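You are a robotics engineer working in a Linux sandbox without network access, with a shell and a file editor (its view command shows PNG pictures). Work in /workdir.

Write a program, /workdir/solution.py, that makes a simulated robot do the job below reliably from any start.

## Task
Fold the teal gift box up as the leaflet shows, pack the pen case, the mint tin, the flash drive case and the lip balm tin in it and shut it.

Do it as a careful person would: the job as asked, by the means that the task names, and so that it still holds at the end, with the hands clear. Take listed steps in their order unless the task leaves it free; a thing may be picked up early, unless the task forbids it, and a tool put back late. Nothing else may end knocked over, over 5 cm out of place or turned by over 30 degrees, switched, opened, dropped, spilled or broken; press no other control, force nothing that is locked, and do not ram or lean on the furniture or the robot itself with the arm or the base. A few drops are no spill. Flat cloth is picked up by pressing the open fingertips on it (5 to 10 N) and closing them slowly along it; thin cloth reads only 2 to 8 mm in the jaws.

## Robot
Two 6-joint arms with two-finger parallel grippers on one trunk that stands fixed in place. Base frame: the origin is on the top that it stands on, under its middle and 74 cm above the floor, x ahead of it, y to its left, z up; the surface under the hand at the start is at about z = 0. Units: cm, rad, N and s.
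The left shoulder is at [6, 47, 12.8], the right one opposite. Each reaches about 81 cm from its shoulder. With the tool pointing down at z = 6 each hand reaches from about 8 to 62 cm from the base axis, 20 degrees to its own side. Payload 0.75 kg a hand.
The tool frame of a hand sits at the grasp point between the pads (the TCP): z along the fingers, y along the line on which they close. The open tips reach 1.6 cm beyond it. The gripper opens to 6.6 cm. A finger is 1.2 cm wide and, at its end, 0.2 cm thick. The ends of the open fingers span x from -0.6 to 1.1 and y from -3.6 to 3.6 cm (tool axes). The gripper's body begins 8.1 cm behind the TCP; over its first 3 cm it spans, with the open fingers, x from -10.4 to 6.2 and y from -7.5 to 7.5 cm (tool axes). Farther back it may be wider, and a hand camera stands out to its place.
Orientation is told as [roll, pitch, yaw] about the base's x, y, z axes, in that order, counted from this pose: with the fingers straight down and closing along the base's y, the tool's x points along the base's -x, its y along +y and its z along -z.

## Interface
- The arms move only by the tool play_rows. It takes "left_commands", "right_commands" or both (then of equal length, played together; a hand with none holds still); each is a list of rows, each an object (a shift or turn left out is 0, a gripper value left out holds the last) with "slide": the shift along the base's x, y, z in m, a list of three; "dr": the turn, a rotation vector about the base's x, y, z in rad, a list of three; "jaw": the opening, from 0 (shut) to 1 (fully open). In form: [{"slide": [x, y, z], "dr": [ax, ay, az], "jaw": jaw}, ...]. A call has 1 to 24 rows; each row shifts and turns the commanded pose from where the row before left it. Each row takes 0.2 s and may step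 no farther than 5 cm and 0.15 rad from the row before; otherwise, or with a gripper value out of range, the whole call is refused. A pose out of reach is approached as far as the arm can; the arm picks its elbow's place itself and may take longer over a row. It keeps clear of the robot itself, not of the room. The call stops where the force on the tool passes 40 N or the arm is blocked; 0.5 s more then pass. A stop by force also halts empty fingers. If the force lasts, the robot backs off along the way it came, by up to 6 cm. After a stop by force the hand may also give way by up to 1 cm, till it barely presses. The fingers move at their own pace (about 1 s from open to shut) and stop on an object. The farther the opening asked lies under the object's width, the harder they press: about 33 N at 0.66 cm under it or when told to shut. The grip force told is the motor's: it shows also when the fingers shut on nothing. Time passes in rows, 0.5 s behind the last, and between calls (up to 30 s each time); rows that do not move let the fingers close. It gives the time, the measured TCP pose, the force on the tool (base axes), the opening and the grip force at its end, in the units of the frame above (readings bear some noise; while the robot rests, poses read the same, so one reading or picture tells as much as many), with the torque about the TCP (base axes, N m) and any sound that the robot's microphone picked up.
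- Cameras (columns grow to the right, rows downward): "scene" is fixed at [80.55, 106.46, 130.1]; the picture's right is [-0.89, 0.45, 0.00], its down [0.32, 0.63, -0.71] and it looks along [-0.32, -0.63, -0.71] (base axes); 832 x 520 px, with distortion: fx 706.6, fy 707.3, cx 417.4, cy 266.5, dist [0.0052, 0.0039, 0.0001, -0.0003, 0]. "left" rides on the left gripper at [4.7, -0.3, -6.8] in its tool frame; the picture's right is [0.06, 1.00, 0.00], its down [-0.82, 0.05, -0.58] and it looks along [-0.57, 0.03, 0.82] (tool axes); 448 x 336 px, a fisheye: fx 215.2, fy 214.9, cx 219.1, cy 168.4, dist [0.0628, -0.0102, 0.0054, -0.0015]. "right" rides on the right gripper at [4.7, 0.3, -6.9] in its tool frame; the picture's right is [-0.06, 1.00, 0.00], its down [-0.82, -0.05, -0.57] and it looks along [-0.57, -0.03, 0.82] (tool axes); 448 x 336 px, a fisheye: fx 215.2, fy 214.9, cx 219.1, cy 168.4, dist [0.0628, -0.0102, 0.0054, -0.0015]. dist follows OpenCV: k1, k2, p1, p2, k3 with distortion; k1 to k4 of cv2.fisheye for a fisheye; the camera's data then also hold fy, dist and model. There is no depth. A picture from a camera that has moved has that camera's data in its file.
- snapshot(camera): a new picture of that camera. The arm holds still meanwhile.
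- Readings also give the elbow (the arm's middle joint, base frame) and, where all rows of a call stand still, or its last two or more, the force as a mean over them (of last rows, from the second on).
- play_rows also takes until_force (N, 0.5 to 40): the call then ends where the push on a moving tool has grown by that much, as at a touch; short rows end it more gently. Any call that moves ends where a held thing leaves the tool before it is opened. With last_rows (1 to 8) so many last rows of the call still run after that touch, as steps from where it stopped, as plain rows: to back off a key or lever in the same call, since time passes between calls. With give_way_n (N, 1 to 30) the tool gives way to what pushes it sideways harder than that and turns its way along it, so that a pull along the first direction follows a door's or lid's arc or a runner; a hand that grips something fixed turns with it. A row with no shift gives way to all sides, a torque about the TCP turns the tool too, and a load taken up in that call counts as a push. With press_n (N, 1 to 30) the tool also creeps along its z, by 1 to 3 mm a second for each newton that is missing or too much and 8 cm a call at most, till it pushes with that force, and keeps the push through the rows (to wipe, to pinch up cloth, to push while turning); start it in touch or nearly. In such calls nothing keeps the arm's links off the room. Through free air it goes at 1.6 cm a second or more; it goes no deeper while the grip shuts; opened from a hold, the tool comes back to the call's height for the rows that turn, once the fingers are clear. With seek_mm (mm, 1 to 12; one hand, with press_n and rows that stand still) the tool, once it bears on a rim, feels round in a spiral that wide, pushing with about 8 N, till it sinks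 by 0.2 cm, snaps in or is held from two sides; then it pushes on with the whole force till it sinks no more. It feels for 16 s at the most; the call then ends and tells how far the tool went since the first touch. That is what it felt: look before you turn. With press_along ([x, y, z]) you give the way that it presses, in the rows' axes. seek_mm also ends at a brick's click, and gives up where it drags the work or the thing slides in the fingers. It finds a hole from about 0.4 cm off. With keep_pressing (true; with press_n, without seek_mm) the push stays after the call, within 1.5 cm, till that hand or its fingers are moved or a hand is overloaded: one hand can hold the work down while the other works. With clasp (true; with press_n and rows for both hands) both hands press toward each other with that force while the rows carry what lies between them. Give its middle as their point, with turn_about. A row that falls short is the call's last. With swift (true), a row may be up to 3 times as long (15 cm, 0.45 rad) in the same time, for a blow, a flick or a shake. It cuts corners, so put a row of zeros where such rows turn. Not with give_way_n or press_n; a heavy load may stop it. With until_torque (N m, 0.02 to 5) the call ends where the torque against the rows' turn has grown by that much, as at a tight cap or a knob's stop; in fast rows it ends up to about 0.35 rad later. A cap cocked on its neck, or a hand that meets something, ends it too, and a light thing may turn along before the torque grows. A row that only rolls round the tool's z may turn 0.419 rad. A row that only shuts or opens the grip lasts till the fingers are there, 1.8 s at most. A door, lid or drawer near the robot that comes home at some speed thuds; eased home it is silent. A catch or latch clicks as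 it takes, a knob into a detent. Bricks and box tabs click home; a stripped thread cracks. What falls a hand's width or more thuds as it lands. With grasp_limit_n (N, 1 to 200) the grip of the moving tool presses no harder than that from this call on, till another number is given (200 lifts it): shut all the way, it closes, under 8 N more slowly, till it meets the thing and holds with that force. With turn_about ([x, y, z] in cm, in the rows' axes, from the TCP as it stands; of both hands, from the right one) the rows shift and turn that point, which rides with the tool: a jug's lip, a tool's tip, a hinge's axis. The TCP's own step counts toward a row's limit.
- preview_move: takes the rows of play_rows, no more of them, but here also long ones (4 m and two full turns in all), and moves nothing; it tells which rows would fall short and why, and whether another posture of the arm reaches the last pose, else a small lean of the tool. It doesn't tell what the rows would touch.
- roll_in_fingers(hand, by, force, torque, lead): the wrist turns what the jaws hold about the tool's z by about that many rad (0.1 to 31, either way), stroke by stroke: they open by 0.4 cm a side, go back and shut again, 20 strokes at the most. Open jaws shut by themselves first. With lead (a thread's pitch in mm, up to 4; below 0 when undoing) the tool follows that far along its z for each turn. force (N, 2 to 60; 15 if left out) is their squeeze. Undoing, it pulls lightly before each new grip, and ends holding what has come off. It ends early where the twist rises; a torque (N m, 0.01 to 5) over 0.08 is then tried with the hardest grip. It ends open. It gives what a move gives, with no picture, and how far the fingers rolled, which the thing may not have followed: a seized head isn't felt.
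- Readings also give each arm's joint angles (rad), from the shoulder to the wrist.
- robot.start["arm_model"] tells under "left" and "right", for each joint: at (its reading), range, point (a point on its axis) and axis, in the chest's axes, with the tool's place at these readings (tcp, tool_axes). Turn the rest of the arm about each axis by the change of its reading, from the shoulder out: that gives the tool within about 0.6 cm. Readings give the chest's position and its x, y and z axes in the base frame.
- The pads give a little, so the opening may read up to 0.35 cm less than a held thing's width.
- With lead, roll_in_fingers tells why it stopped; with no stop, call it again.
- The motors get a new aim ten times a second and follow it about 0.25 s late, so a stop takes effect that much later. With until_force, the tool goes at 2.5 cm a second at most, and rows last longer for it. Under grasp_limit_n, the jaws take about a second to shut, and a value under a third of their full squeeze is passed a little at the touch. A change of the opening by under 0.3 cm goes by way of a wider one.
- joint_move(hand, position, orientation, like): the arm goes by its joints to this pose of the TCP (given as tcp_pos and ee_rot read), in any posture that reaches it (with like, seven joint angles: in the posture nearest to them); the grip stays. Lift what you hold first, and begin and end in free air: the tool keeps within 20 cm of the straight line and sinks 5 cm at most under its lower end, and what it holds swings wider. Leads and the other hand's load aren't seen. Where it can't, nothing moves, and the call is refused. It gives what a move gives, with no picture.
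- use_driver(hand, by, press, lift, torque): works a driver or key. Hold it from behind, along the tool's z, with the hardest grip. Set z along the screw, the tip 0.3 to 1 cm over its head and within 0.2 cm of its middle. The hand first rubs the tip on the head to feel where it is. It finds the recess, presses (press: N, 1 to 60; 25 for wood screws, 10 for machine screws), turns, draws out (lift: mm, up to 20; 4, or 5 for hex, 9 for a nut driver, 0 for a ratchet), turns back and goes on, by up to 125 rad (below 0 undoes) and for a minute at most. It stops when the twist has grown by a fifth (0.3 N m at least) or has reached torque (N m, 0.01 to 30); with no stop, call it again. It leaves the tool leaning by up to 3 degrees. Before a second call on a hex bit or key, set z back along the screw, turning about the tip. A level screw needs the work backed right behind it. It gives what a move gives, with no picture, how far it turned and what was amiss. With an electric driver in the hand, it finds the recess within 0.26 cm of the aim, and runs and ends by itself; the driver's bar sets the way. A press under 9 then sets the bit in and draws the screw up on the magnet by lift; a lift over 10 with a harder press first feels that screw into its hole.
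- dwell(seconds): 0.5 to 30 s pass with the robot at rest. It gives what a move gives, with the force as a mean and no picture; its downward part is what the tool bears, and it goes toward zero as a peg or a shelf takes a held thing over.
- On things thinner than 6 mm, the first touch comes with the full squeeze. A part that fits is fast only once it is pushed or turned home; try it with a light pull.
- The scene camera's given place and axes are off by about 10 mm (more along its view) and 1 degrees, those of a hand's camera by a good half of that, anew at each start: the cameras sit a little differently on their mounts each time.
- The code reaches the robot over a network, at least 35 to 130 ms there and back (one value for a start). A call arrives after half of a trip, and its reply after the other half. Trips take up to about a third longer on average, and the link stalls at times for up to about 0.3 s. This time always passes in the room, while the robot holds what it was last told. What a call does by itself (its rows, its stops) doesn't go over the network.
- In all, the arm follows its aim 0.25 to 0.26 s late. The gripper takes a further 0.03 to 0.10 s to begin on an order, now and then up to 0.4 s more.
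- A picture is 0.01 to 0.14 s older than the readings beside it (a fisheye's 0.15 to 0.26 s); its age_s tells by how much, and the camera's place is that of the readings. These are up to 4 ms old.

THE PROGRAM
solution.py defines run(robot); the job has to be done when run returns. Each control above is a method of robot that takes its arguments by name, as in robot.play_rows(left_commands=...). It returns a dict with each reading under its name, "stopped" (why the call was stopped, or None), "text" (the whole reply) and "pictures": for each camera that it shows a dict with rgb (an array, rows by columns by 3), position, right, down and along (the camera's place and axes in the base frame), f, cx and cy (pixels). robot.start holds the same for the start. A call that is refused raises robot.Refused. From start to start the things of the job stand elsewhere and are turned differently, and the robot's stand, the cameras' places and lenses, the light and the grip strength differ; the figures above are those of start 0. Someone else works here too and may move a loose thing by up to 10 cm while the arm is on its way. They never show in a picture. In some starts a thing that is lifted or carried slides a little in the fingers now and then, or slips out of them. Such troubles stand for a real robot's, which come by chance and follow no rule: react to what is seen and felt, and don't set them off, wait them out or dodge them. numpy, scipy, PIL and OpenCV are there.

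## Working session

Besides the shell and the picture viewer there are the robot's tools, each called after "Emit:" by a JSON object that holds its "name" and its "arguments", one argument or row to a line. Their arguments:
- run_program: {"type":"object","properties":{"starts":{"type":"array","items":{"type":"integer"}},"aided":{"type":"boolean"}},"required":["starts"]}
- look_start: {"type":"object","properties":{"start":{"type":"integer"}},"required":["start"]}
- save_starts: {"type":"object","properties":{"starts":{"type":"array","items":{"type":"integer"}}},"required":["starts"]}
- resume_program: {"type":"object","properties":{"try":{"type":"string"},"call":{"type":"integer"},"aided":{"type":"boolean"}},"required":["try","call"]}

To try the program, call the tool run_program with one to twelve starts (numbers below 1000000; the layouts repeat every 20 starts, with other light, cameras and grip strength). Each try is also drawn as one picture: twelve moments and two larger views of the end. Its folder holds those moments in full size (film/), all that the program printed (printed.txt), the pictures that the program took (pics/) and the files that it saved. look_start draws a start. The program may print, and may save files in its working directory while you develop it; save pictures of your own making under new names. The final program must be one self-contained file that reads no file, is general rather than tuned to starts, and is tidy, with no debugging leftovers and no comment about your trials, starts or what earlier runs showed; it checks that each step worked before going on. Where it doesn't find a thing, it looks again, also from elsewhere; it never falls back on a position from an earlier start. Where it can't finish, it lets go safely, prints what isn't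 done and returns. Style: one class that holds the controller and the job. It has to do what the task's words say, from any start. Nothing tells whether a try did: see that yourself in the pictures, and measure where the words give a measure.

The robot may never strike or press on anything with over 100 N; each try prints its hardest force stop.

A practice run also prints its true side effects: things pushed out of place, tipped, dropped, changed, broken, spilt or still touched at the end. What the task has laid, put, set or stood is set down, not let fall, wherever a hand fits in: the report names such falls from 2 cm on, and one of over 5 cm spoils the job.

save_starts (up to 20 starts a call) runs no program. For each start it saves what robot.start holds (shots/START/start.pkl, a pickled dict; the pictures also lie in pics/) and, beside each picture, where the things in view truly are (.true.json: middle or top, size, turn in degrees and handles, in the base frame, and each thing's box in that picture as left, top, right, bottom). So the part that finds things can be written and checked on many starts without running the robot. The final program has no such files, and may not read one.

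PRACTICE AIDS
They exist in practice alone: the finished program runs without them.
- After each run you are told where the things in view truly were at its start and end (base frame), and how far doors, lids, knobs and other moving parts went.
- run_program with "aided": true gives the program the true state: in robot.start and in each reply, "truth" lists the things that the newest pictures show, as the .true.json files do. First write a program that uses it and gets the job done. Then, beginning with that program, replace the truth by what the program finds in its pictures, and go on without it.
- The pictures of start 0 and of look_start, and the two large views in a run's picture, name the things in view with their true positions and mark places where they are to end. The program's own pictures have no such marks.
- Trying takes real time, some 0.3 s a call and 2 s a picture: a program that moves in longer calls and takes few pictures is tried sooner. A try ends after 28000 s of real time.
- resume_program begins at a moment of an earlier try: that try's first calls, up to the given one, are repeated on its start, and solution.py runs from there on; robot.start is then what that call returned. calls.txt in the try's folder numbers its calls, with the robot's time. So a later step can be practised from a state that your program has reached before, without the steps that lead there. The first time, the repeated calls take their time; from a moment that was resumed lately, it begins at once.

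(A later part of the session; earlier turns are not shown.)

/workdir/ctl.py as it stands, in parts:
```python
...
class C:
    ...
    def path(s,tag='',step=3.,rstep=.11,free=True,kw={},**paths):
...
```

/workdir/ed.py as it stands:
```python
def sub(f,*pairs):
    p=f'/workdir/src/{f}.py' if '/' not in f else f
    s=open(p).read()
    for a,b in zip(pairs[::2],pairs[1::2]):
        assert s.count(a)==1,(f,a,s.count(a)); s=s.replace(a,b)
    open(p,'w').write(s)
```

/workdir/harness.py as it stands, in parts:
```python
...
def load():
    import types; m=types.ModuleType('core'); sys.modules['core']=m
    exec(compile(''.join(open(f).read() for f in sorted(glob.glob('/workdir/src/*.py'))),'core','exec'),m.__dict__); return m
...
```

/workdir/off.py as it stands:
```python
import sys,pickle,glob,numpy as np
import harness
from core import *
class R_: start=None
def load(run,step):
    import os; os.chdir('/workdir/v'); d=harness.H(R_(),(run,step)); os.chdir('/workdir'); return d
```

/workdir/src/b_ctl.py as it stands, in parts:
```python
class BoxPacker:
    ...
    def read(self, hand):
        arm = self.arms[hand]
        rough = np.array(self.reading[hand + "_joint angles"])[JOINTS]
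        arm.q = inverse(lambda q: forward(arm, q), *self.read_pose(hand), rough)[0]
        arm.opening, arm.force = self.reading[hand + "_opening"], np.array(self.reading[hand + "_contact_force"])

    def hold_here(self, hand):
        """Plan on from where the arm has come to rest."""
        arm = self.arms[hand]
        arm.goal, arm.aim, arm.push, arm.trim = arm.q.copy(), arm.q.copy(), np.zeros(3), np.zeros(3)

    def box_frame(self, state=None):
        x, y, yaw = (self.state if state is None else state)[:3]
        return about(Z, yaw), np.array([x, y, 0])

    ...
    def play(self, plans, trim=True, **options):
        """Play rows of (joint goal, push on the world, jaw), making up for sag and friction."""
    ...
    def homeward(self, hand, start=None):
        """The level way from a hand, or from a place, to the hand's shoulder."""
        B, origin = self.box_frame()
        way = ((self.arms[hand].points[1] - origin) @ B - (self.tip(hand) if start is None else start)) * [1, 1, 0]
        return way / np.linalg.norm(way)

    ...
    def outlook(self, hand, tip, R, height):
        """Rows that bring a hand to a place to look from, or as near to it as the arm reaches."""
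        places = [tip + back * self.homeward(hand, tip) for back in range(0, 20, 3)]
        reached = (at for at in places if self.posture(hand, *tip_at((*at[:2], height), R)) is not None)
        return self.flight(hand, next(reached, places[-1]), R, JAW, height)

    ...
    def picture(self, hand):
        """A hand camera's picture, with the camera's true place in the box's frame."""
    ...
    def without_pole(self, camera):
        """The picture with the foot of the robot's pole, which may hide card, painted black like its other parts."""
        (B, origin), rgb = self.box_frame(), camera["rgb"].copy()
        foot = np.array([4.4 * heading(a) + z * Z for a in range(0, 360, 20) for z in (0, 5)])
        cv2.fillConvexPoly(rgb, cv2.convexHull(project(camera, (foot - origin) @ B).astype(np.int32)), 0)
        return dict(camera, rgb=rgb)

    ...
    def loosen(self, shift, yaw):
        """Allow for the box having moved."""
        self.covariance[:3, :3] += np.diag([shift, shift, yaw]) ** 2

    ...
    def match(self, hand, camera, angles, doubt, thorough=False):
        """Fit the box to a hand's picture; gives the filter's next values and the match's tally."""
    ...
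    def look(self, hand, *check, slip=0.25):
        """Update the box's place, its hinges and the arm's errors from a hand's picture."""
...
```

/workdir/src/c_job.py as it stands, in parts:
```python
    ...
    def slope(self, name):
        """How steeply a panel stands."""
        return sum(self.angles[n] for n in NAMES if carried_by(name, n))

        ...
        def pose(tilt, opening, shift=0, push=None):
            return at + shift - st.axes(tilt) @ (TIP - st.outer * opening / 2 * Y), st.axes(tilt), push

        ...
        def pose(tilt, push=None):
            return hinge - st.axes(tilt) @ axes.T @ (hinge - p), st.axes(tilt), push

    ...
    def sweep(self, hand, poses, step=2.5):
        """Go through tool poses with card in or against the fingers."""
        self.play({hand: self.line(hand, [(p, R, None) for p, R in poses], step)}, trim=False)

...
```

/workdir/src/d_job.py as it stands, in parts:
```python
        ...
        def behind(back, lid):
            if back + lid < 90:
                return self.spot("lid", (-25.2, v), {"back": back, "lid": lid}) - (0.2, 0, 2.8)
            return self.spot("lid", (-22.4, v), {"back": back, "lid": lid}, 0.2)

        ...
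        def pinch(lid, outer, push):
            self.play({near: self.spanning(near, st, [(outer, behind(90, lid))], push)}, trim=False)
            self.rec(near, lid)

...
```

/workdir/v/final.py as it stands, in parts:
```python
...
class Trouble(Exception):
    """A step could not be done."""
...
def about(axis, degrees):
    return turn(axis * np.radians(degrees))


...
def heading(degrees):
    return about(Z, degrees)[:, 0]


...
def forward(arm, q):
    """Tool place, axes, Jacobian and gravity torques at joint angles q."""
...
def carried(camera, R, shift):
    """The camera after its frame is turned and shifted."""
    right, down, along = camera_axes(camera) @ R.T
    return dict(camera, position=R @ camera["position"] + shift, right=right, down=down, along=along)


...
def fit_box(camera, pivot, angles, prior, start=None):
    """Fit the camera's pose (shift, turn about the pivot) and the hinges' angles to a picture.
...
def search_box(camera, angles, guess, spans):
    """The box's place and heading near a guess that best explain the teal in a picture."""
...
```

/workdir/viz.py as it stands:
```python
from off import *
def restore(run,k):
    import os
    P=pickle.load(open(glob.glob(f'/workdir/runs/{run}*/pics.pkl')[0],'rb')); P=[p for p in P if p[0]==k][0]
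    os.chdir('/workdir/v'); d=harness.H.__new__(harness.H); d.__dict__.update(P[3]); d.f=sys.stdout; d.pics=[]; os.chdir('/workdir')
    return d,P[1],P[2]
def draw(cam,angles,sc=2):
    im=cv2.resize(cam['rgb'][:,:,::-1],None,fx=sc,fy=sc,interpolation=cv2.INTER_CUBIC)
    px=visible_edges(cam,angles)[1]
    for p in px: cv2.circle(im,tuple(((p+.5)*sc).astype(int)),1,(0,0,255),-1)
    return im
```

View /workdir/v/m.png

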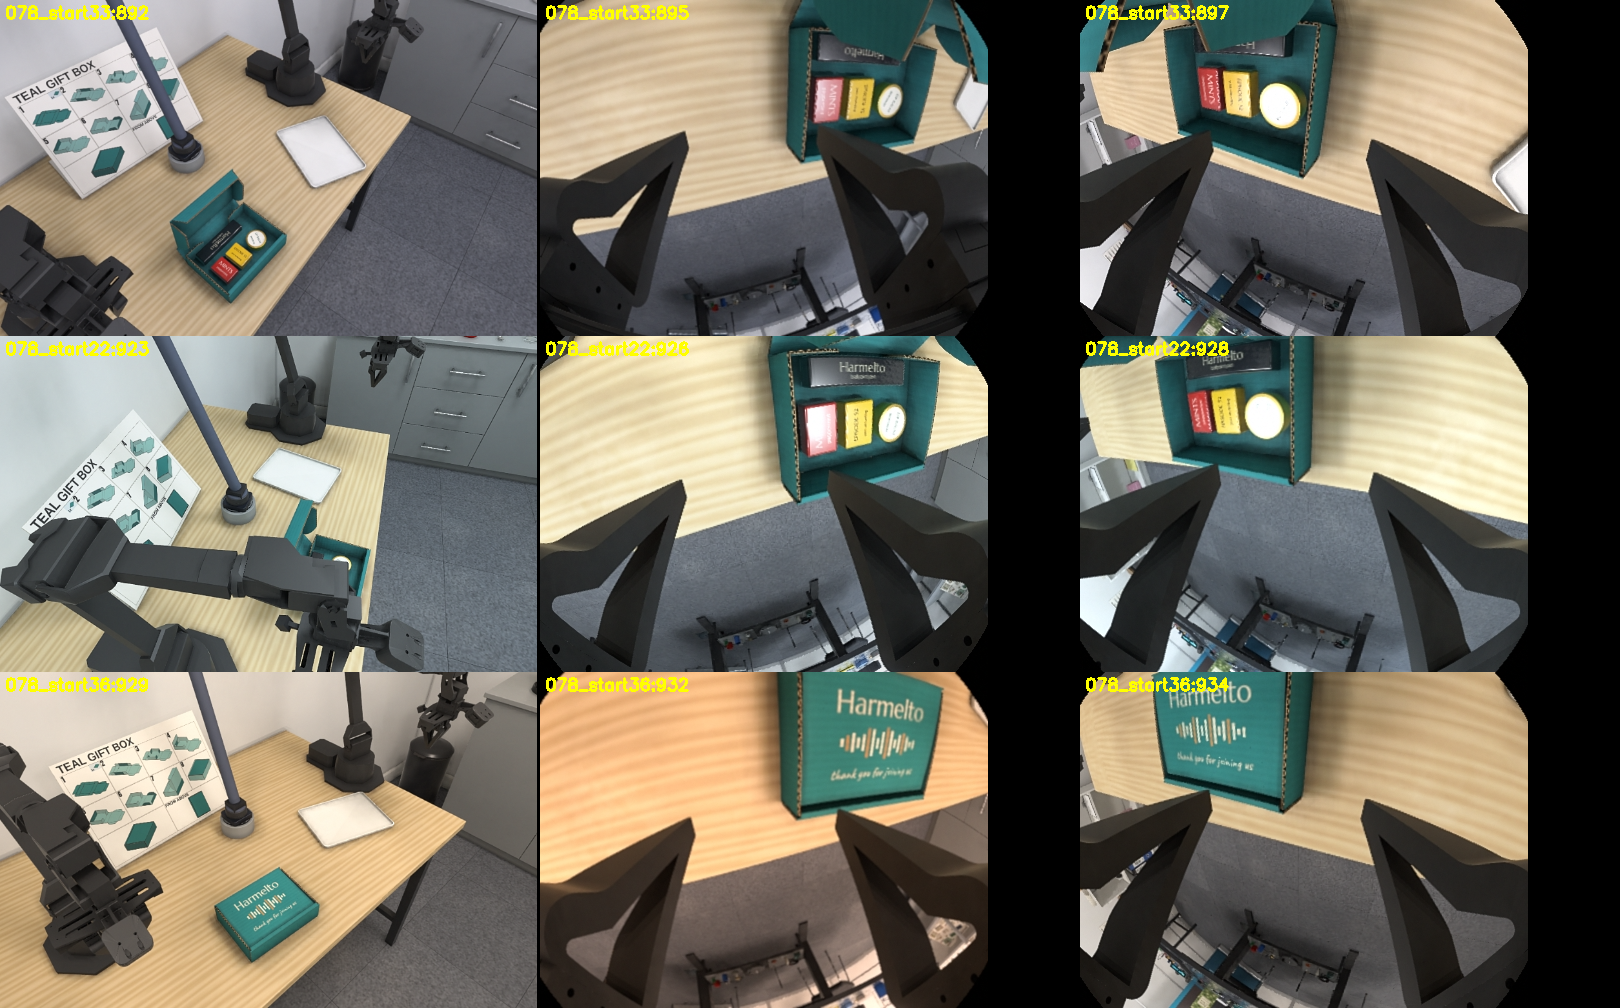

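```bash
cd /workdir && grep -l "left the tool" runs/0[5-7]*/log.txt | wc -l; for f in $(grep -l "left the tool" runs/0[6-7]*/log.txt | tail -14); do echo "## $f"; grep -B1 -A5 "TXT.*left the tool" $f | cut -c1-170 | head -16; done 2>/dev/null | head -150
```

```text
25
## runs/069_start4/log.txt
401 roll  inner=112 top=5
402   TXT ['stopped in row 2 (right hand): the held thing left the tool; the commanded pose is now the measured one']
402 go on 1 {'left': array([ 0.9, -3.1,  1.1]), 'right': array([-4.2, -3.5,  0.3])}
403 play l e[-0.5  0.3 -0. ] F[  3 -17  15]  fe+=89 inner=127 top=7 front=85 box[28.1, -15.2, 0.2, 86.0, 0]
404   TXT ['stopped in row 2 (right hand): the held thing left the tool; the commanded pose is now the measured one']
404 go on 1 {'left': array([ 1.1, -3.9,  0.2]), 'right': array([-2.9, -1.2, -0.1])}
405   TXT ['stopped in row 1 (right hand): the held thing left the tool; the commanded pose is now the measured one']
405 go on 0 {'left': array([ 0.4, -4.1,  3.5]), 'right': array([0.2, 0.2, 1.8])}
406 play l e[-0.4  0.3 -0.1] F[ 1 -9 17] r e[-0.5  0.2  0. ] F[2 3 6] inner=140 top=10 front=90 fe-=90
406 play l e[-0.4  0.3 -0.1] F[ 1 -9 17] r e[-0.5  0.2  0. ] F[2 3 6] 
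406 roll r e[-0.5  0.2  0. ] F[2 3 6] 
407 roll r e[-0.7  0.2  0.5] F[-9 -3  8] inner=137 top=19
--
419 press 10 [-0.1 -0.  -0. ] [-1.  0. 12.] 0.0 
420   TXT ['stopped in row 1 (right hand): the held thing left the tool; the commanded pose is now the measured one']
420 go on 0 {'left': array([1.7, 0.3, 1.8]), 'right': array([ 0.4, -1.3,  3.7])}
## runs/069_start8/log.txt
349 roll r e[-0.2 -0.4 -0.2] F[10  4  2] inner=111 top=5 front=89 fe+=91
350   TXT ['stopped in row 2 (right hand): the held thing left the tool; the commanded pose is now the measured one']
350 go on 1 {'left': array([-0.8, -2.9,  1.5]), 'right': array([-3.9, -3.7,  0.4])}
351 play l e[-0.4  0.2 -0. ] F[ 1 -6 13]  fe-=90 inner=130 top=7 front=88 fe+=89 s+=89 box[27.6, -15.8, 0.2, 85.0, 0]
352   TXT ['stopped in row 2 (right hand): the held thing left the tool; the commanded pose is now the measured one']
352 go on 1 {'left': array([-0.7, -3.2,  1.8]), 'right': array([-5.1, -1. ,  1. ])}
353 play l e[-0.4  0.3 -0. ] F[  2 -14  14] r e[-0.4  0.2  0.2] F[-1  1  5] inner=138 top=12 front=90
353 roll r e[-0.4  0.2  0.2] F[-1  1  5] 
354 roll r e[-0.5  0.3  0.2] F[-10  -6  12] inner=133 top=30 s+=90
355 roll r e[-0.5  0.4  0.2] F[-8 -3 10] inner=127 top=44
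--
368 press 20 [-0.1  0.2 -0.2] [ 4. -9. 19.] 0.0 
369   TXT ['heard: click, click', 'stopped in row 1 (right hand): the held thing left the tool; the commanded pose is now the measured one']
369 go on 0 {'left': array([-0.4,  0.7,  3.2]), 'right': array([ 0.8,  0.8, -0.5])}
370   TXT ['stopped in row 1 (right hand): the held thing left the tool; the commanded pose is now the measured one']
370 go on 0 {'left': array([0.2, 0.2, 2.7]), 'right': array([-0.5, -0.1,  1.2])}
## runs/070_start4/log.txt
91 R [ 0.1 -0.2 -0.2] [ 3. 11. 12.] 5.06 
92   TXT ['stopped in row 11 (right hand): the held thing left the tool; the commanded pose is now the measured one']
92 go on 10 {'left': array([ 0.4, -0.8, -0.5]), 'right': array([-0.5, -2.1,  2.6])}
93 play r e[-0.  -0.3 -0.3] F[-1 -5 18] s+=9 box[20.1, -17.1, 0.2, 91.0, 0]
93 one r e[-0.  -0.3 -0.3] F[-1 -5 18] 
93 R [-0.  -0.3 -0.3] [-1. -5. 18.] 3.55 
94 wait 
## runs/076_start11/log.txt
384 roll  top=5 inner=110
385   TXT ['stopped in row 2 (right hand): the held thing left the tool; the commanded pose is now the measured one']
385 go on 1 {'left': array([-2.7,  5.4,  2.1]), 'right': array([-4.6, -1.8, -0.2])}
386 play l e[-0.3  0.2 -0. ] F[  4 -14  14]  front=86 top=7 inner=126
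387   TXT ['stopped in row 2 (right hand): the held thing left the tool; the commanded pose is now the measured one']
387 go on 1 {'left': array([-1.8,  3.4,  0.1]), 'right': array([-5.4, -1.6,  1.9])}
388 play l e[-0.4  0.2 -0. ] F[  4 -17  15] r e[-0.5  0.2  0.2] F[-2 -1  9] front=90 top=11 s+=89 inner=139 box[33.3, -15.8, 0.2, 84.0, 0]
388 roll r e[-0.5  0.2  0.2] F[-2 -1  9] 
389 roll r e[-0.6  0.3  0.5] F[-11  -4  13] top=24 inner=134
390 roll r e[-0.6  0.3  0.7] F[-11  -6  14] top=39 inner=129
--
401 press 10 [-0.1  0.1 -0. ] [ 1. -2. 11.] 0.0 
402   TXT ['stopped in row 1 (right hand): the held thing left the tool; the commanded pose is now the measured one']
402 go on 0 {'left': array([-3.7,  4.9,  1.9]), 'right': array([ 1.1,  1. , -0.3])}
403 play l e[-0.3  0.2 -0. ] F[  7 -11  13]  top=64 inner=115 box[33.2, -15.7, 0.2, 85.0, 0]
403 press_tabs l e[-0.3  0.2 -0. ] F[  7 -11  13] 
## runs/076_start14/log.txt
355 roll  fe+=91 top=7 inner=130 box[28.9, -15.7, 0.1, 84.0, 0]
356   TXT ['stopped in row 2 (right hand): the held thing left the tool; the commanded pose is now the measured one']
356 go on 1 {'left': array([-1. ,  4.6,  4.7]), 'right': array([-1.8,  0. ,  1.8])}
357 play l e[-0.6  0.2 -0.1] F[-2 -1 12] r e[-0.6 -0.1 -0. ] F[1 1 2] top=18 inner=134 fe-=91
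357 roll r e[-0.6 -0.1 -0. ] F[1 1 2] 
358 roll r e[-0.5  0.   0.1] F[-9 -6  7] top=39 inner=130
359 roll r e[-0.5  0.1  0.5] F[-9 -6 12] top=50 inner=125 fe-=90 box[28.9, -15.6, 0.2, 85.0, 0]
--
370 press 10 [-0.3  0.  -0.1] [ 1. -2. 13.] 0.01 
371   TXT ['stopped in row 1 (right hand): the held thing left the tool; the commanded pose is now the measured one']
371 go on 0 {'left': array([-2.3,  5.3,  2.7]), 'right': array([-1.3, -0.6, -1.1])}
372 play l e[-0.4  0.2 -0.1] F[-1 -9 12]  
372 press_tabs l e[-0.4  0.2 -0.1] F[-1 -9 12] 
373 wait top=61 inner=118
373 press 20 [-0.4  0.2 -0.1] [  3. -10.  13.] 0.01 
--
## runs/076_start16/log.txt
343 roll  top=6 inner=129
344   TXT ['stopped in row 2 (right hand): the held thing left the tool; the commanded pose is now the measured one']
344 go on 1 {'left': array([ 0.9, -1.6,  3.5]), 'right': array([-3.6, -1.1, -0.1])}
345   TXT ['stopped in row 1 (right hand): the held thing left the tool; the commanded pose is now the measured one']
345 go on 0 {'left': array([ 1.2, -1.7,  2.5]), 'right': array([-2.1,  1.2, -0.6])}
346 play l e[-0.4  0.2 -0. ] F[ 0 -5 13] r e[-0.4  0.1 -0. ] F[3 4 0] top=11 inner=139 box[28.9, -16.2, 0.2, 84.0, 0]
346 play l e[-0.4  0.2 -0. ] F[ 0 -5 13] r e[-0.4  0.1 -0. ] F[3 4 0] 
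346 roll r e[-0.4  0.1 -0. ] F[3 4 0] 
347 roll r e[-0.5  0.1  0.4] F[-7 -4  7] top=24 inner=135
## runs/076_start8/log.txt
315 roll  inner=114 top=5 s+=88
316   TXT ['stopped in row 2 (right hand): the held thing left the tool; the commanded pose is now the measured one']
316 go on 1 {'left': array([ 0.4, -1.3,  3.6]), 'right': array([-4.5, -2.7,  0.6])}
317 play l e[-0.5  0.2 -0.1] F[  2 -15  15]  inner=130 top=7 front=87 fe+=89 s+=89 box[27.3, -15.5, 0.2, 85.0, 0]
318   TXT ['stopped in row 2 (right hand): the held thing left the tool; the commanded pose is now the measured one']
318 go on 1 {'left': array([ 0.2, -2. ,  3.3]), 'right': array([-4.3, -2.6,  0.1])}
319   TXT ['stopped in row 1 (right hand): the held thing left the tool; the commanded pose is now the measured one']
319 go on 0 {'left': array([-0.1, -0.5,  3.9]), 'right': array([-1.5, -0.1,  1.2])}
320 play l e[-0.5  0.3 -0.1] F[ 1 -8 12] r e[-0.6  0.1 -0.2] F[2 4 6] inner=140 top=11 front=90
320 play l e[-0.5  0.3 -0.1] F[ 1 -8 12] r e[-0.6  0.1 -0.2] F[2 4 6] 
320 roll r e[-0.6  0.1 -0.2] F[2 4 6] 
321 roll r e[-0.6  0.1  0.2] F[-9 -5 10] inner=134 top=28
--
333 press 10 [-0.1 -0.  -0.1] [ 4. -6. 13.] 0.01 
334   TXT ['stopped in row 1 (right hand): the held thing left the tool; the commanded pose is now the measured one']
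334 go on 0 {'left': array([0.4, 0.2, 3.8]), 'right': array([0.2, 0.5, 0.6])}
## runs/077_start23/log.txt
337 roll  inner=89 top=3
338   TXT ['stopped in row 3 (right hand): the held thing left the tool; the commanded pose is now the measured one']
338 go on 2 {'left': array([-1.1,  0.7,  5.3]), 'right': array([-4. , -2.7,  0.9])}
339 play l e[-0.5  0.3 -0. ] F[ 2 -9 13]  inner=111 top=5 front=89
340 roll  inner=127 top=6 fe+=90 box[29.0, -15.9, 0.2, 88.0, 0]
341   TXT ['stopped in row 2 (right hand): the held thing left the tool; the commanded pose is now the measured one']
341 go on 1 {'left': array([-0.1,  2.3,  2.6]), 'right': array([-6.8, -3. ,  3.7])}
342 play l e[-0.5  0.4 -0. ] F[-1 -3 12] r e[-0.5  0.1  0.3] F[ 0 -1 10] inner=135 top=14 front=90
342 roll r e[-0.5  0.1  0.3] F[ 0 -1 10] 
343 roll r e[-0.5  0.2  0.5] F[-8 -6 10] inner=131 top=31 s+=89
344 roll r e[-0.5  0.3  0.7] F[-9 -7 15] inner=127 top=44
--
414 roll r e[-0.3 -0.3 -0.4] F[9 3 1] inner=96 top=47 front=86 fe+=90
415   TXT ['stopped in row 2 (right hand): the held thing left the tool; the commanded pose is now the measured one']
415 go on 1 {'left': array([0.1, 1.3, 3.2]), 'right': array([-5.3, -2.1, -0.2])}
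416 play l e[-0.3  0.4 -0. ] F[ 1 -4 13] r e[-0.4 -0.1 -0.3] F[1 0 3] inner=109 top=52 front=89 box[29.2, -15.9, 0.2, 93.0, 0]
## runs/077_start28/log.txt
774 73 [-0.3  0.1 -0.3] [-7. -8.  0.] 3.33 
775   TXT ['stopped in row 2 (right hand): the held thing left the tool; the commanded pose is now the measured one']
775 go on 1 {'left': array([-1.4,  2. ,  0.4]), 'right': array([-6.6, -6.1,  0.1])}
776 play r e[-0.1  0.4  0.1] F[12  8  2] lid=80 flap=103 box[30.0, -14.1, 0.2, 88.0, 0]
776 shut r e[-0.1  0.4  0.1] F[12  8  2] 
776 76 [-0.1  0.4  0.1] [11.  9.  2.] 3.0 
777 shut  lid=82 flap=92
## runs/077_start31/log.txt
352 roll  top=5 inner=113
353   TXT ['stopped in row 2 (right hand): the held thing left the tool; the commanded pose is now the measured one']
353 go on 1 {'left': array([-0.5, -0.7,  5.1]), 'right': array([-4.4, -1.7, -0.4])}
354 play l e[-0.4  0.3 -0.1] F[  2 -10  14]  front=88 top=7 fe+=89 inner=129
355   TXT ['stopped in row 2 (right hand): the held thing left the tool; the commanded pose is now the measured one']
355 go on 1 {'left': array([ 1.1, -0.6,  3.9]), 'right': array([-5.2, -1.2,  1.1])}
356 play l e[-0.4  0.3 -0.1] F[ 2 -7 12]  front=90 top=14 inner=138 box[33.7, -15.7, 0.2, 89.0, 0]
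357 roll r e[-0.4  0.2  0.5] F[-10  -5   9] top=27 inner=133
358 roll r e[-0.3  0.3  0.8] F[-9 -4 12] top=42 inner=128
360 roll  top=57 s+=90 inner=123 fe-=90
--
369 press 10 [ 1.  0. -8.] [-0.1  0.   0. ] [ 2.  1. 13.] 0.0 
370   TXT ['stopped in row 1 (right hand): the held thing left the tool; the commanded pose is now the measured one']
370 go on 0 {'left': array([-4. ,  4. ,  1.9]), 'right': array([-1. , -1.9,  1.1])}
371 play l e[-0.3  0.1 -0. ] F[10 -9 14] r e[0.1 0.2 0.4] F[ 2 -1  0] top=66 inner=114
371 roll l e[-0.3  0.1 -0. ] F[10 -9 14] r e[0.1 0.2 0.4] F[ 2 -1  0] 
## runs/077_start36/log.txt
351 roll  fe+=90 top=6 inner=128
352   TXT ['stopped in row 2 (right hand): the held thing left the tool; the commanded pose is now the measured one']
352 go on 1 {'left': array([-1.2,  0.4,  3.6]), 'right': array([-4.4, -2. , -0.5])}
353 play l e[-0.3  0.2 -0.1] F[  3 -16  15]  top=12 inner=137 fe-=92
```

```bash
cd /workdir && for f in $(grep -l "passed its limit" runs/0[6-7]*/log.txt | tail -10); do echo "## $f"; grep -A4 "TXT.*passed its limit" $f | grep -v TROUBLE | cut -c1-140 | head -8; done 2>/dev/null | head -90
```

```text
## runs/070_start16/log.txt
131   TXT ['stopped in row 1 (right hand): the force on the tool passed its limit at 58 N (the readings are from after the stop); the comman
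134 exp   box[28.6, -16.5, 0.2, 90.0, 0]
135   TXT ["right hand out of reach, approached as far as the arm can: row 4 (row 4: the arm would meet the robot's body; short by 0.3 cm an
136 withdraw l e[ 2.8 -0.2 -0.8] F[6 0 4] 
## runs/070_start8/log.txt
153   TXT ['stopped in row 1 (right hand): the force on the tool passed its limit at 48 N (the readings are from after the stop); the comman
157   TXT ["right hand out of reach, approached as far as the arm can: row 6 (row 6: the arm would meet the robot's body; short by 1.4 cm an
160 withdraw r e[ 0.  -0.4 -0.3] F[ 0  1 -4] 
166 look r  171/195 d [-0.46  0.33  0.07]  
--
229   TXT ['stopped in row 2 (right hand): the force on the tool passed its limit at 43 N (the readings are from after the stop); the comman
232 exp   box[29.5, -16.6, 0.2, 90.0, 0]
## runs/071_start4/log.txt
103   TXT ['stopped in row 1 (right hand): the force on the tool passed its limit at 40 N (the readings are from after the stop); the comman
106 exp l e[-0.1  0.1  0.4] F[-4  1 -5]  box[19.7, -17.2, 0.2, 89.0, 0]
107   TXT ["right hand out of reach, approached as far as the arm can: row 6 (row 6: the arm would meet the robot's body; short by 0.6 cm an
110 withdraw r e[-0.3 -0.5 -0.3] F[ 2  0 -5] 
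## runs/072_start16/log.txt
141   TXT ['stopped in row 2 (right hand): the force on the tool passed its limit at 46 N (the readings are from after the stop); the comman
144 exp   box[28.8, -16.6, 0.2, 90.0, 0]
145   TXT ["right hand out of reach, approached as far as the arm can: row 4 (row 4: the arm would meet the robot's body; short by 0.5 cm an
146 withdraw l e[ 2.8 -0.3 -0.8] F[5 0 3] 
## runs/072_start8/log.txt
164   TXT ['stopped in row 1 (right hand): the force on the tool passed its limit at 40 N (the readings are from after the stop); the comman
168   TXT ["right hand out of reach, approached as far as the arm can: row 4 (row 4: the arm would meet the robot's body; short by 0.8 cm an
169 withdraw l e[ 2.6 -0.3 -0.7] F[ 2 -2  2] 
171 withdraw r e[-0.1 -0.4 -0.3] F[ 1  1 -4] 
## runs/076_start14/log.txt
380   TXT ['stopped in row 1 (left hand): the force on the tool passed its limit at 40 N (the readings are from after the stop); the command
383 attempt l e[ 0.2 -0.5  1.6] F[ 6 -9 -1] r e[0.  0.3 0.6] F[ 5  2 -3] fe+=88 front=52 top=40 inner=78 box[28.7, -15.3, 0.2, 86.0, 0]
384 attempt l e[ 0.3 -0.2  0.4] F[ 6 -7  0]  
394 attempt  l e[0.1 0.4 0.4] F[-5  7 -2] 
## runs/077_start28/log.txt
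584   TXT ['stopped in row 4 (left hand): the force on the tool passed its limit at 46 N (the readings are from after the stop); the command
585 attempt l e[0.2 0.  0.4] F[ 0  0 -4]  
598 look r  219/236 d [ 2.   -0.03 -0.02]  
600 look l  227/238 d [-0.14  0.38  0.07]  
## runs/077_start31/log.txt
435   TXT ['stopped in row 3 (right hand): the force on the tool passed its limit at 40 N (the readings are from after the stop); the comman
437   TXT ["right hand out of reach, approached as far as the arm can: row 1 (row 1: the arm can't take that pose from this posture; short b
438 attempt  r e[-0.3 -1.4 -1.5] F[ 0  2 -4] w-=35 box[34.5, -13.6, 0.2, 84.0, 0]
439 attempt  r e[-0.1 -0.2 -0.4] F[1 5 1] 
## runs/077_start36/log.txt
404   TXT ['stopped in row 10 (right hand): the force on the tool passed its limit at 40 N (the readings are from after the stop); the comma
407 attempt   w-=34 box[30.3, -14.3, 0.2, 86.0, 0]
418 attempt r e[-0.1  0.1 -0.5] F[1 0 2]  
420 look r  253/287 d [ 1.33 -0.39  0.01] w-=25~10(34) ['be+']
## runs/078_start22/log.txt
911   TXT ['stopped in row 2 (right hand): the force on the tool passed its limit at 48 N (the readings are from after the stop); the comman
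913 attempt l e[ 0.2 -0.5  1.3] F[  1 -11  -1]  top=77 back=78 be-=89 lid=50 flap=52 box[30.4, -14.6, 0.2, 86.0, 0]
914 attempt l e[ 0.2 -0.4  0.7] F[ 0 -8 -2] r e[0.4 0.1 0.2] F[3 6 2] back=49 be-=88 lid=36 flap=64 box[30.1, -15.7, 0.2, 87.0, 0]
924 attempt r e[-0.2  0.1 -0.5] F[ 1 -1  2]  
```

```bash
cd /workdir && head -5 runs/078_start33/calls.txt; wc -l runs/078_start33/calls.txt; grep -n -i "left the tool" runs/078_start33/calls.txt | cut -c1-400; tail -45 runs/078_start33/calls.txt | cut -c1-200
```

```text
1 0.8 s play_rows
2 2.1 s joint_move
3 3.0 s play_rows
4 5.3 s joint_move
5 5.4 s snapshot
904 runs/078_start33/calls.txt
860 1476.8 s play_rows
861 1477.0 s preview_move
862 1479.2 s play_rows
863 1484.7 s play_rows
864 1490.0 s play_rows
865 1492.9 s play_rows
866 1494.5 s play_rows
867 1495.6 s dwell
868 1495.7 s snapshot
869 1498.2 s play_rows
870 1499.4 s play_rows
871 1500.9 s play_rows
872 1502.9 s play_rows
873 1503.7 s play_rows
874 1504.8 s play_rows
875 1505.9 s play_rows
876 1506.9 s play_rows
877 1507.9 s play_rows
878 1509.5 s play_rows
879 1511.1 s play_rows
880 1512.3 s play_rows
881 1513.3 s play_rows
882 1514.3 s play_rows
883 1515.2 s play_rows
884 1517.0 s play_rows
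885 1522.7 s dwell
886 1527.1 s play_rows
887 1537.8 s dwell
888 1538.9 s play_rows
889 1541.2 s joint_move
890 1542.2 s play_rows
891 1544.0 s joint_move
892 1544.2 s snapshot
893 1548.5 s play_rows
894 1549.6 s dwell
895 1549.7 s snapshot
896 1551.9 s dwell
897 1552.1 s snapshot
898 1554.7 s play_rows
899 1556.7 s play_rows
900 1557.5 s play_rows
901 1559.2 s joint_move
902 1560.0 s play_rows
903 1561.2 s joint_move
904 1561.5 s snapshot
```

```bash
cd /workdir && cat > v/sg.py <<'E'
import sys; sys.path.insert(0,'/workdir')
from viz import *
for run,k in (('078_start33',868),('078_start22',898),('078_start36',906)):
    d,h,cam=restore(run,k)
    for hand,arm in d.arms.items():
        p,R,J,w=forward(arm,arm.q)
        print(run,hand,p,'sag',forward(arm,arm.q-SAG*w)[0]-p,'fric',[round((forward(arm,arm.q+np.eye(6)[i]*(FRICTION+LOAD_FRICTION*abs(w)))[0]-p)[2],2) for i in range(6)],'cmd-meas',arm.command[0]-p,arm.drift,'k',1/(J[2]**2/100/STIFFNESS).sum())
E
python3 v/sg.py; grep -h -B8 "TXT.*left the tool" runs/077_start31/log.txt | grep -E " l e|touch" | head; grep -n "stopped" old/src_059/b_ctl.py bench*.py t*.py ctl.py | head -20
```

```text
078_start33 left [17.23 -9.28 10.34] sag [ 0.06 -0.22  1.75] fric [np.float64(0.0), np.float64(-1.1), np.float64(-0.22), np.float64(-0.02), np.float64(-0.01), np.float64(0.0)] cmd-meas [-0.12 -0.25  0.63] [ 1.  1. -1.  1.  1. -1.] k 5.743927922461603
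078_start33 right [ 34.75 -12.88  13.03] sag [0.1  0.11 1.17] fric [np.float64(0.0), np.float64(-0.79), np.float64(-0.18), np.float64(-0.0), np.float64(0.0), np.float64(0.0)] cmd-meas [ 0.31 -0.08  0.53] [-1.  1. -1. -1. -1. -1.] k 10.548861406664201
078_start22 left [17.4  -8.05  9.48] sag [ 0.06 -0.25  1.69] fric [np.float64(-0.0), np.float64(-1.07), np.float64(-0.21), np.float64(-0.02), np.float64(-0.01), np.float64(0.0)] cmd-meas [-0.12 -0.47  0.65] [ 1.  1. -1.  1.  1. -1.] k 6.073761463607769
078_start22 right [ 34.09 -13.88  12.98] sag [0.09 0.12 1.12] fric [np.float64(0.0), np.float64(-0.76), np.float64(-0.18), np.float64(0.0), np.float64(0.0), np.float64(-0.0)] cmd-meas [0.21 0.01 0.54] [-1.  1. -1.  1. -1. -1.] k 11.056361918193124
078_start36 left [16.67 -8.85 10.17] sag [ 0.06 -0.23  1.72] fric [np.float64(0.0), np.float64(-1.09), np.float64(-0.22), np.float64(-0.02), np.float64(-0.02), np.float64(-0.0)] cmd-meas [ 0.02 -0.35  0.64] [ 1.  1. -1.  1.  1. -1.] k 5.882186030945469
078_start36 right [ 34.46 -13.68  12.73] sag [0.1  0.12 1.13] fric [np.float64(0.0), np.float64(-0.77), np.float64(-0.18), np.float64(-0.0), np.float64(0.0), np.float64(-0.0)] cmd-meas [0.25 0.13 0.67] [-1.  1. -1. -1. -1. -1.] k 10.877525485138863
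343 roll l e[-0.   0.1 -0. ] F[  5 -18  20] 
354 play l e[-0.4  0.3 -0.1] F[  2 -10  14]  front=88 top=7 fe+=89 inner=129
361 roll l e[ 0.1 -0.5  1.5] F[ 0  0 -4] top=58 inner=121
363 press_tabs l e[ 0.1 -0.3  1. ] F[ 2 -2  2] 
old/src_059/b_ctl.py:173:        for hand in self.arms if reply["stopped"] else short:
old/src_059/b_ctl.py:175:            sag = 0 if reply["stopped"] else SAG * forward(arm, arm.q)[3]
old/src_059/b_ctl.py:178:        if "left the tool" in (reply["stopped"] or ""):
old/src_059/b_ctl.py:180:        if reply["stopped"] or short:
old/src_059/b_ctl.py:181:            raise Trouble(f"a move ended early ({reply['stopped'] or 'out of reach'})")
ctl.py:66:            last=i+24>=N or r['stopped']
ctl.py:69:                s.log(f"{s.n+1} {tag} {h[0]} e={p-a.goal[0]} re={np.degrees(np.linalg.norm(lg(R@a.goal[1].T))):.1f} F={np.round(r[h+'_contact_force']).astype(int)} o={a.open}",s.ang(),('STOP '+r['stopped'][:90]) if r['stopped'] else '')
ctl.py:71:                if not r['stopped'] and free and not a.F.any():
ctl.py:73:            for h,a in s.A.items() if r['stopped'] else []:
ctl.py:75:            ex=[l for l in r['text'].split('\n') if not l.startswith(('left_','right_','clock','chest','left joints','right joints','stops so far','stopped in'))]
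ctl.py:78:            if r['stopped']: break
```

```bash
cd /workdir && cat > v/sc3.py <<'E'
import sys,json,time,re,os; sys.path.insert(0,'/workdir')
from viz import *
def loadcam(f):
    c=json.load(open(f)); c['rgb']=cv2.imread(f[:-4]+'png')[:,:,::-1].copy(); return c
cases={}
for r in sorted(glob.glob('runs/0[4-9]*')):
    f=r+'/pics/006_scene.json'
    if os.path.exists(f) and os.path.exists(r+'/log.txt'):
        m=re.search(r'box\[([^\]]*)\]',open(r+'/log.txt').read())
        if m: cases[r.split('start')[1]]=(f,[float(x) for x in m[1].split(',')])
if __name__=='__main__':
  flat=dict.fromkeys(NAMES,0.0)
  for k,(f,t) in cases.items():
    cam=loadcam(f); t0=time.time(); s,p=search_box(cam,flat,np.array([22,0,0]),(30,180)); t1=time.time()-t0
    T=np.array([t[0],t[1],t[3]-90]); o=[]
    for g in (T, np.r_[T[:2]-12*heading(T[2])[:2],T[2]+180]):
        s2,p2=search_box(cam,flat,g,(8,16)); B=about(Z,p2[2])
        c2=carried(cam,B.T,-np.r_[p2[:2],0]@B); prior=np.diag(np.r_[1,1,.3,.01,.01,.04,[.2]*len(NAMES)]**2)
        x,_,iv,mt=fit_box(c2,np.zeros(3),flat,prior,np.zeros(len(prior)))
        o.append(f'{s2:.2f} {p2.round(0)} m{mt.sum()}/{iv.sum()}')
    print(k,T,'|',round(s,2),p,round(t1,1),'|',*o,sep=' ')
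E
python3 v/sc3.py
```

```text
Traceback (most recent call last):
  File "/workdir/v/sc3.py", line 14, in <module>
    cam=loadcam(f); t0=time.time(); s,p=search_box(cam,flat,np.array([22,0,0]),(30,180)); t1=time.time()-t0
                                        ~~~~~~~~~~^^^^^^^^^^^^^^^^^^^^^^^^^^^^^^^^^^^^^^
  File "core", line 397, in search_box
TypeError: unsupported operand type(s) for -: 'list' and 'list'
```

```bash
cd /workdir && sed -i "s/c=json.load(open(f)); c\['rgb'\]/c=json.load(open(f)); c['position']=np.array(c['position']); c['rgb']/" v/sc3.py && python3 v/sc3.py
```

```text
6 [ 20. -17.   0.] | 0.87 [ 21. -16.   0.] 0.9 | 0.87 [ 21. -16.   0.] m386/418 0.74 [ 10. -16. 178.] m105/403
16 [ 25. -17.   0.] | 0.85 [ 24.  -16.5   0. ] 0.9 | 0.85 [ 24. -16.   0.] m384/429 0.74 [ 12. -16. 180.] m132/415
2 [ 20. -17.   0.] | 0.61 [ 20.  -16.5   2. ] 1.0 | 0.61 [ 20. -16.   2.] m287/346 0.49 [  8. -18. 184.] m57/304
13 [ 25. -12.   0.] | 0.84 [ 24.  -18.5   0. ] 1.0 | 0.84 [ 24. -18.   0.] m366/415 0.70 [ 13. -18. 178.] m116/413
14 [ 25. -12.   0.] | 0.65 [ 24.  -14.5   0. ] 1.0 | 0.65 [ 24. -14.   0.] m297/342 0.50 [ 13. -15. 184.] m77/306
20 [ 30. -12.   0.] | 0.91 [ 28. -17.   0.] 0.9 | 0.91 [ 28. -17.   0.] m389/439 0.74 [ 16. -16. 180.] m84/444
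4 [ 20. -17.   0.] | 0.86 [ 18.  -19.5   0. ] 1.0 | 0.86 [ 18. -20.   0.] m356/417 0.71 [  6. -19. 180.] m107/402
36 [ 25. -17.   0.] | 0.87 [ 27.5 -17.5   0. ] 1.0 | 0.87 [ 28. -18.   0.] m426/456 0.72 [ 16. -17. 180.] m84/426
22 [ 20. -17.   0.] | 0.4 [  10.5  -17.  -178. ] 1.0 | 0.43 [ 22. -17.   0.] m251/286 0.40 [ 10. -17. 182.] m72/295
25 [ 20. -17.   0.] | 0.6 [   7.5  -17.  -178. ] 0.9 | 0.65 [ 18. -17.  -2.] m261/287 0.60 [  8. -17. 182.] m82/303
33 [ 25. -12.   0.] | 0.86 [ 23.5 -14.5   0. ] 0.9 | 0.86 [ 24. -14.   0.] m416/467 0.72 [ 12. -14. 180.] m87/449
```

```bash
cd /workdir && awk '/===== pen/{p=1} /===== mint/{p=0} p' runs/078_start33/log.txt | cut -c1-200; cat Q; cat ed.py
```

```text
588 ===== pen 1141.3
593 see pen  0.26 [  7.5  29.8 -43.3] err [  0.7  -0.5 -14.9] off 
596 see pen  0.45 [  7.   30.5 -29.2] err [ 0.2  0.2 -0.8] off 
597 choose 1.0 (np.float64(60.8), 24, -90)
600 see pen  0.71 [  6.9  30.4 -28.5] err [ 0.2  0.1 -0.1] off 
614 feel l e[-0.1 -0.2  0.2] F[ 1  2 13] 
616 grip 0.64 0.66 [-0.  -0.1  0. ] [1. 0. 1.] 3.07 
621 look l  0.76/186 d [-0.2   0.25  0.08] back=39~2(39) ['inner', 'top']
621 see pen  0.41 [ -0.5   3.3 -69.2] err [  3.4   2.7 -69.8] off [3.3 3. ]
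629 put 0.06 [-0.1 -0.1  0.2] [-0.  2.  5.] 3.07 
635 look l  0.92/318 d [-0.02  0.08  0.01]  
635 see pen  0.72 [-4.8 -2.8  0.1] err [-0.   0.   0.5] off [-0.2 -2.8]
635 TROUBLE the pen case does not lie in its place
649 look r  0.94/529 d [-1.43 -2.8   0.01]  
651 look l  0.93/511 d [-0.23  0.35 -0.02]  
656 see pen  0.15 [-15.8  37.7 -85.9] err [-11.1  40.6 -85.7] off 
659 see pen  0.17 [-20.4  45.6  78.8] err [-15.6  48.4  79. ] off 
662 see pen  0.17 [-12.   34.7   6.7] err [-7.2 37.5  6.9] off 
663 survey l e[ 0.4 -0.2  0. ] F[ 4 -3  3] 
665 see pen  0.24 [-31.    7.1 -84. ] err [-26.3   9.9 -83.8] off 
668 see pen  0.53 [-4.5 -2.8  0.1] err [ 0.2 -0.   0.3] off 
669 choose -0.08 (np.float64(90.1), 24, -90)
672 see pen  0.69 [-4.8 -2.7 -1.3] err [-0.1  0.1 -1.1] off 
687 feel l e[ 0.2 -0.1  0.4] F[ 1 -1  8] 
689 grip 0.6 0.86 [0.1 0.1 0.2] [ 2. -5.  0.] 3.07 
694 look l  0.95/202 d [-0.01 -0.03  0.01]  
694 see pen  0.47 [-1.3  0.9 32.8] err [ 2.1  0.8 32.2] off [2.  0.8]
702 put 0.04 [-0.1 -0.1  0.2] [ 2. -1.  7.] 3.06 
708 look l  0.91/339 d [ 0.    0.05 -0.02]  
708 see pen  0.6 [-4.7 -0.8  0.7] err [ 0.   0.1 -0.9] off [-0.1 -0.8]
#!/bin/bash
# brief view of the n newest runs
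cd /workdir; for d in $(ls -d runs/* | tail -${1:-1}); do echo "## $d: $(grep ===== $d/log.txt | awk '{printf "%s@%s/%d ", $3,$1,$4}')"; grep -E "TROUBLE|BAD|TXT|^[0-9]+ final" $d/log.txt | grep -v "left the tool" | cut -c1-${W:-190} | head -${N:-14}; grep -A30 Traceback $d/printed.txt | tail -6; done; date
def sub(f,*pairs):
    p=f'/workdir/src/{f}.py' if '/' not in f else f
    s=open(p).read()
    for a,b in zip(pairs[::2],pairs[1::2]):
        assert s.count(a)==1,(f,a,s.count(a)); s=s.replace(a,b)
    open(p,'w').write(s)
```

```bash
cd /workdir && cp -r src old/src_078 && cat > v/e1.py <<'E'
import sys; sys.path.insert(0,'/workdir')
from ed import sub
sub('b_ctl','''            sag = 0 if reply["stopped"] else SAG * forward(arm, arm.q)[3]
            arm.command = forward(arm, arm.q - sag)[:2]
''','''            arm.command = forward(arm, arm.q - 0.9 * SAG * forward(arm, arm.q)[3])[:2]
''')
sub('a_head','''    return best



def gift_shade''','''    return best


def spot_box(camera, angles, guess, spans):
    """How well the box's edges fit a picture at the likeliest place near a guess, and that place."""
    place = search_box(camera, angles, guess, spans)[1]
    B, prior = about(Z, place[2]), np.diag(np.r_[1, 1, 0.3, 0.01, 0.01, 0.04, np.ones(len(NAMES))] ** 2)
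    view = carried(camera, B.T, -np.r_[place[:2], 0] @ B)
    in_view, matched = fit_box(view, np.zeros(3), angles, prior, np.zeros(len(prior)))[2:]
    return 3 * matched.sum() - in_view.sum(), place


def gift_shade''',
'''LID_RESTS = [(0, 0, 63), (40, 0, 63), (48, 28, 64), (48, 40, 64), (50, 53, 64), (90, 92, 88)]''',
'''LID_RESTS = [dict(back=back, lid=lid, flap=63) for back, lid in ((0, 0), (40, 0), (48, 14), (48, 28), (49, 41), (50, 54))]
LID_RESTS.append(dict(back=88, lid=93, flap=86))''')
sub('d_job','''        guess, spans = (np.array([22, 0, 0]), (30, 180)) if self.first_place is None else (self.state[:3], (14, 32))
        shapes = [{**self.angles, **dict(zip(("back", "lid", "flap"), rest))} for rest in LID_RESTS if "lid" in unsure]
        (_, place), self.angles = max(((search_box(camera, angles, guess, spans), angles)
                                       for angles in shapes or [self.angles]), key=lambda found: found[0][0])
        self.state[:3] = place
        self.loosen(2, 3)
        self.near, self.far = ("right", "left") if self.box_frame()[0][1, 1] > 0 else ("left", "right")
        near, far = self.near, self.far
        self.doubt.update(dict.fromkeys(unsure, 10))
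        views = [((0, -15, 14), leaning(-90, 15), (0, 15, 14), leaning(90, 25, 180), 14)]
        if self.first_place is None:
            views.append(((3, -11, 7), leaning(-90, 15, 70), (2, 14, 7), leaning(90, 25, 240), 8))
        for near_tip, near_axes, far_tip, far_axes, height in views:
            self.play({near: self.outlook(near, near_tip, near_axes, height),
                       far: self.outlook(far, far_tip, far_axes, height)})
            self.look(near, *unsure)
            self.look(far, *unsure)
        if self.first_place is None:
            self.first_place = self.state[:2].copy()
            self.berth = self.state[0], abs(self.state[1])
''','''        shapes = [{**self.angles, **rest} for rest in LID_RESTS if "lid" in unsure] or [self.angles]
        guesses = [(self.state[:3], (14, 32))] if self.first_place is not None else [
            (np.array([22, 0, yaw]), (30, 40)) for yaw in (-90, 0, 90, 180)]
        _, self.state[:3], self.angles = max(((*spot_box(camera, shape, *guess), shape)
                                              for shape in shapes for guess in guesses), key=lambda found: found[0])
        self.loosen(2, 3)
        self.near, self.far = ("right", "left") if self.box_frame()[0][1, 1] > 0 else ("left", "right")
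        self.doubt.update(dict.fromkeys(unsure, 10))
        if self.first_place is None:
            self.view_from((0, -15, 14), 0, (0, 15, 14), 180)
            self.view_from((3, -11, 7), 70, (2, 14, 7), 240)
            self.first_place = self.state[:2].copy()
            self.berth = self.state[0], abs(self.state[1])
        else:
            self.view_from((0, -15, 14), 0, (-4, 19, 14), -90, unsure)

    def view_from(self, near_tip, near_spin, far_tip, far_spin, unsure=()):
        """Look at the box with both hands, and make out the hinges that are in doubt."""
        near, far = self.near, self.far
        self.play({near: self.outlook(near, near_tip, leaning(-90, 15, near_spin)),
                   far: self.outlook(far, far_tip, leaning(90, 25, far_spin))})
        hinges = () if "lid" in unsure else unsure
        self.look(near, *hinges)
        if "lid" in unsure:
            camera = self.without_pole(self.picture(far))
            self.doubt.update(back=3, lid=5, flap=3)
            self.angles = max(({**self.angles, **rest} for rest in LID_RESTS),
                              key=lambda shape: self.match(far, camera, shape, self.doubt).score)
        self.look(far, *hinges)
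''',
'''        for top, inner, tilt in ((0, 62, 42), (3, 85, 30), (6, 105, 16), (9, 122, 6), (14, 136, 0), (40, 126, 0), (75, 102, 0)):
''','''        for top, inner, tilt, down in ((0, 62, 42, 0), (3, 85, 30, 8), (6, 105, 16, 8), (9, 122, 6, 5),
                                       (14, 136, 0, 3), (40, 126, 0, 2), (75, 102, 0, 2)):
''','(-3, 0, -8 * (inner > 70))','(-3, 0, -down)',
'''        self.hold_here(near)
        self.play({near: [(self.arms[near].goal, -6 * Z, None)]})
        self.rec(near, 'pinched')
''','''        self.hold_here(near)
        self.play({near: [(self.arms[near].goal, np.zeros(3), None)]}, trim=False)
        self.rec(near, 'pinched')
''','(10, 20, 28, 33, 38, 42)','(10, 16, 21, 26, 30, 34)','np.array([0, -0.2, -1]), trim=False)','np.array([0, -0.25, -1]), trim=False)',
'''            self.rec(near, lid)
''','''            self.rec(near, lid)
            if self.tip(near)[2] > self.tip(near, q=self.arms[near].goal)[2] + 1.3:
                raise Trouble("the flap does not go in behind the front wall")
''','''        for lid, flap in ((58, 55), (60, 75), (62, 92), (65, 104)):
''','''        self.sweep(near, [pose(behind(90, lid), 0, way) for lid in (55, 58, 61)], 1.2)
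        self.rec(near, 61)
        for lid, flap in ((62, 56), (63, 76), (64, 92), (66, 104)):
''','''            if self.arms[near].force[2] < 20:
                pinch(lid, np.array([u, v, 5.8]), -5 * Z)
''','''            pinch(lid, np.array([u, v, 5.8]), -5 * Z)
''','''        return self.slope("lid") > 173''','''        return self.angles["back"] > 80 and self.slope("lid") > 174''')
sub('b_ctl','''    def outlook(self, hand, tip, R, height):''','''    def outlook(self, hand, tip, R):''',
'''        places = [tip + back * self.homeward(hand, tip) for back in range(0, 20, 3)]
''','''        places, height = [tip + back * self.homeward(hand, tip) for back in range(0, 20, 3)], max(8, tip[2])
''')
sub('e_pack','''        if pose is not None:
            at[1] =''','''        if pose is not None and abs(pose[0] - tip[0]) < 0.8 and abs(askew(pose[2])) < 10:
            at[1] =''',
'''turned = 0 if gift.round else (pose[2] - before[2] + 90) % 180 - 90''','''turned = askew(pose[2] - before[2])''',
'''                turned = 0 if gift.round else (pose[2] + 90) % 180 - 90
                return (abs(pose[:2] - gift.place) + abs(np.radians(turned)) * np.array(gift.size[1::-1]) / 2).max() < 1.4
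''','''                swing = abs(np.radians(askew(pose[2]))) * np.array(gift.size[1::-1]) / 2
                return (abs(pose[:2] - gift.place) + swing).max() < 1.4
''')
sub('a_head','''def leaning(toward''','''def askew(degrees):
    """The least turn of a line that has a heading."""
    return (degrees + 90) % 180 - 90


def leaning(toward''')
sub('d_job','90 - (self.state[2] + 90) % 180 if','-askew(self.state[2]) if')
E
python3 v/e1.py && python3 - <<'E'
import sys; sys.path.insert(0,'/workdir/v'); sys.path.insert(0,'/workdir')
from sc3 import *
flat=dict.fromkeys(NAMES,0.0)
for k,(f,t) in cases.items():
    cam=loadcam(f); t0=time.time(); print(k,[(int(s),p.round().tolist()) for s,p in (spot_box(cam,flat,np.array([22,0,y]),(30,40)) for y in (-90,0,90,180))],round(time.time()-t0,1))
E
```

```text
6 [(-297, [23.0, -16.0, -88.0]), (742, [21.0, -16.0, 0.0]), (-348, [22.0, -16.0, 80.0]), (-73, [10.0, -16.0, 178.0])] 1.5
16 [(-276, [26.0, -16.0, -86.0]), (727, [24.0, -16.0, 0.0]), (-310, [24.0, -18.0, 42.0]), (6, [12.0, -16.0, 180.0])] 1.4
2 [(-375, [22.0, -15.0, -42.0]), (515, [20.0, -16.0, 2.0]), (-306, [23.0, -16.0, 124.0]), (-138, [8.0, -18.0, 184.0])] 1.4
13 [(-255, [26.0, -18.0, -80.0]), (679, [24.0, -18.0, 0.0]), (-249, [26.0, -19.0, 80.0]), (-41, [13.0, -18.0, 178.0])] 1.4
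14 [(-308, [26.0, -13.0, -56.0]), (555, [24.0, -14.0, 0.0]), (-208, [26.0, -14.0, 86.0]), (-72, [13.0, -15.0, 184.0])] 1.4
20 [(-179, [31.0, -16.0, -90.0]), (689, [28.0, -17.0, 0.0]), (-350, [30.0, -18.0, 78.0]), (-186, [16.0, -16.0, 180.0])] 1.4
4 [(-273, [20.0, -19.0, -82.0]), (616, [18.0, -20.0, 0.0]), (-264, [19.0, -20.0, 78.0]), (-74, [6.0, -19.0, 180.0])] 1.4
36 [(-420, [28.0, -16.0, -44.0]), (815, [28.0, -18.0, 0.0]), (-315, [28.0, -19.0, 44.0]), (-177, [16.0, -17.0, 180.0])] 1.5
22 [(-224, [11.0, -16.0, -82.0]), (467, [22.0, -17.0, 0.0]), (-165, [11.0, -18.0, 104.0]), (-80, [10.0, -17.0, 182.0])] 1.5
25 [(-256, [19.0, -16.0, -44.0]), (501, [18.0, -17.0, -2.0]), (-295, [22.0, -16.0, 116.0]), (-42, [8.0, -17.0, 182.0])] 1.5
33 [(-344, [26.0, -14.0, -84.0]), (779, [24.0, -14.0, 0.0]), (-339, [24.0, -16.0, 44.0]), (-174, [12.0, -14.0, 180.0])] 1.4
```

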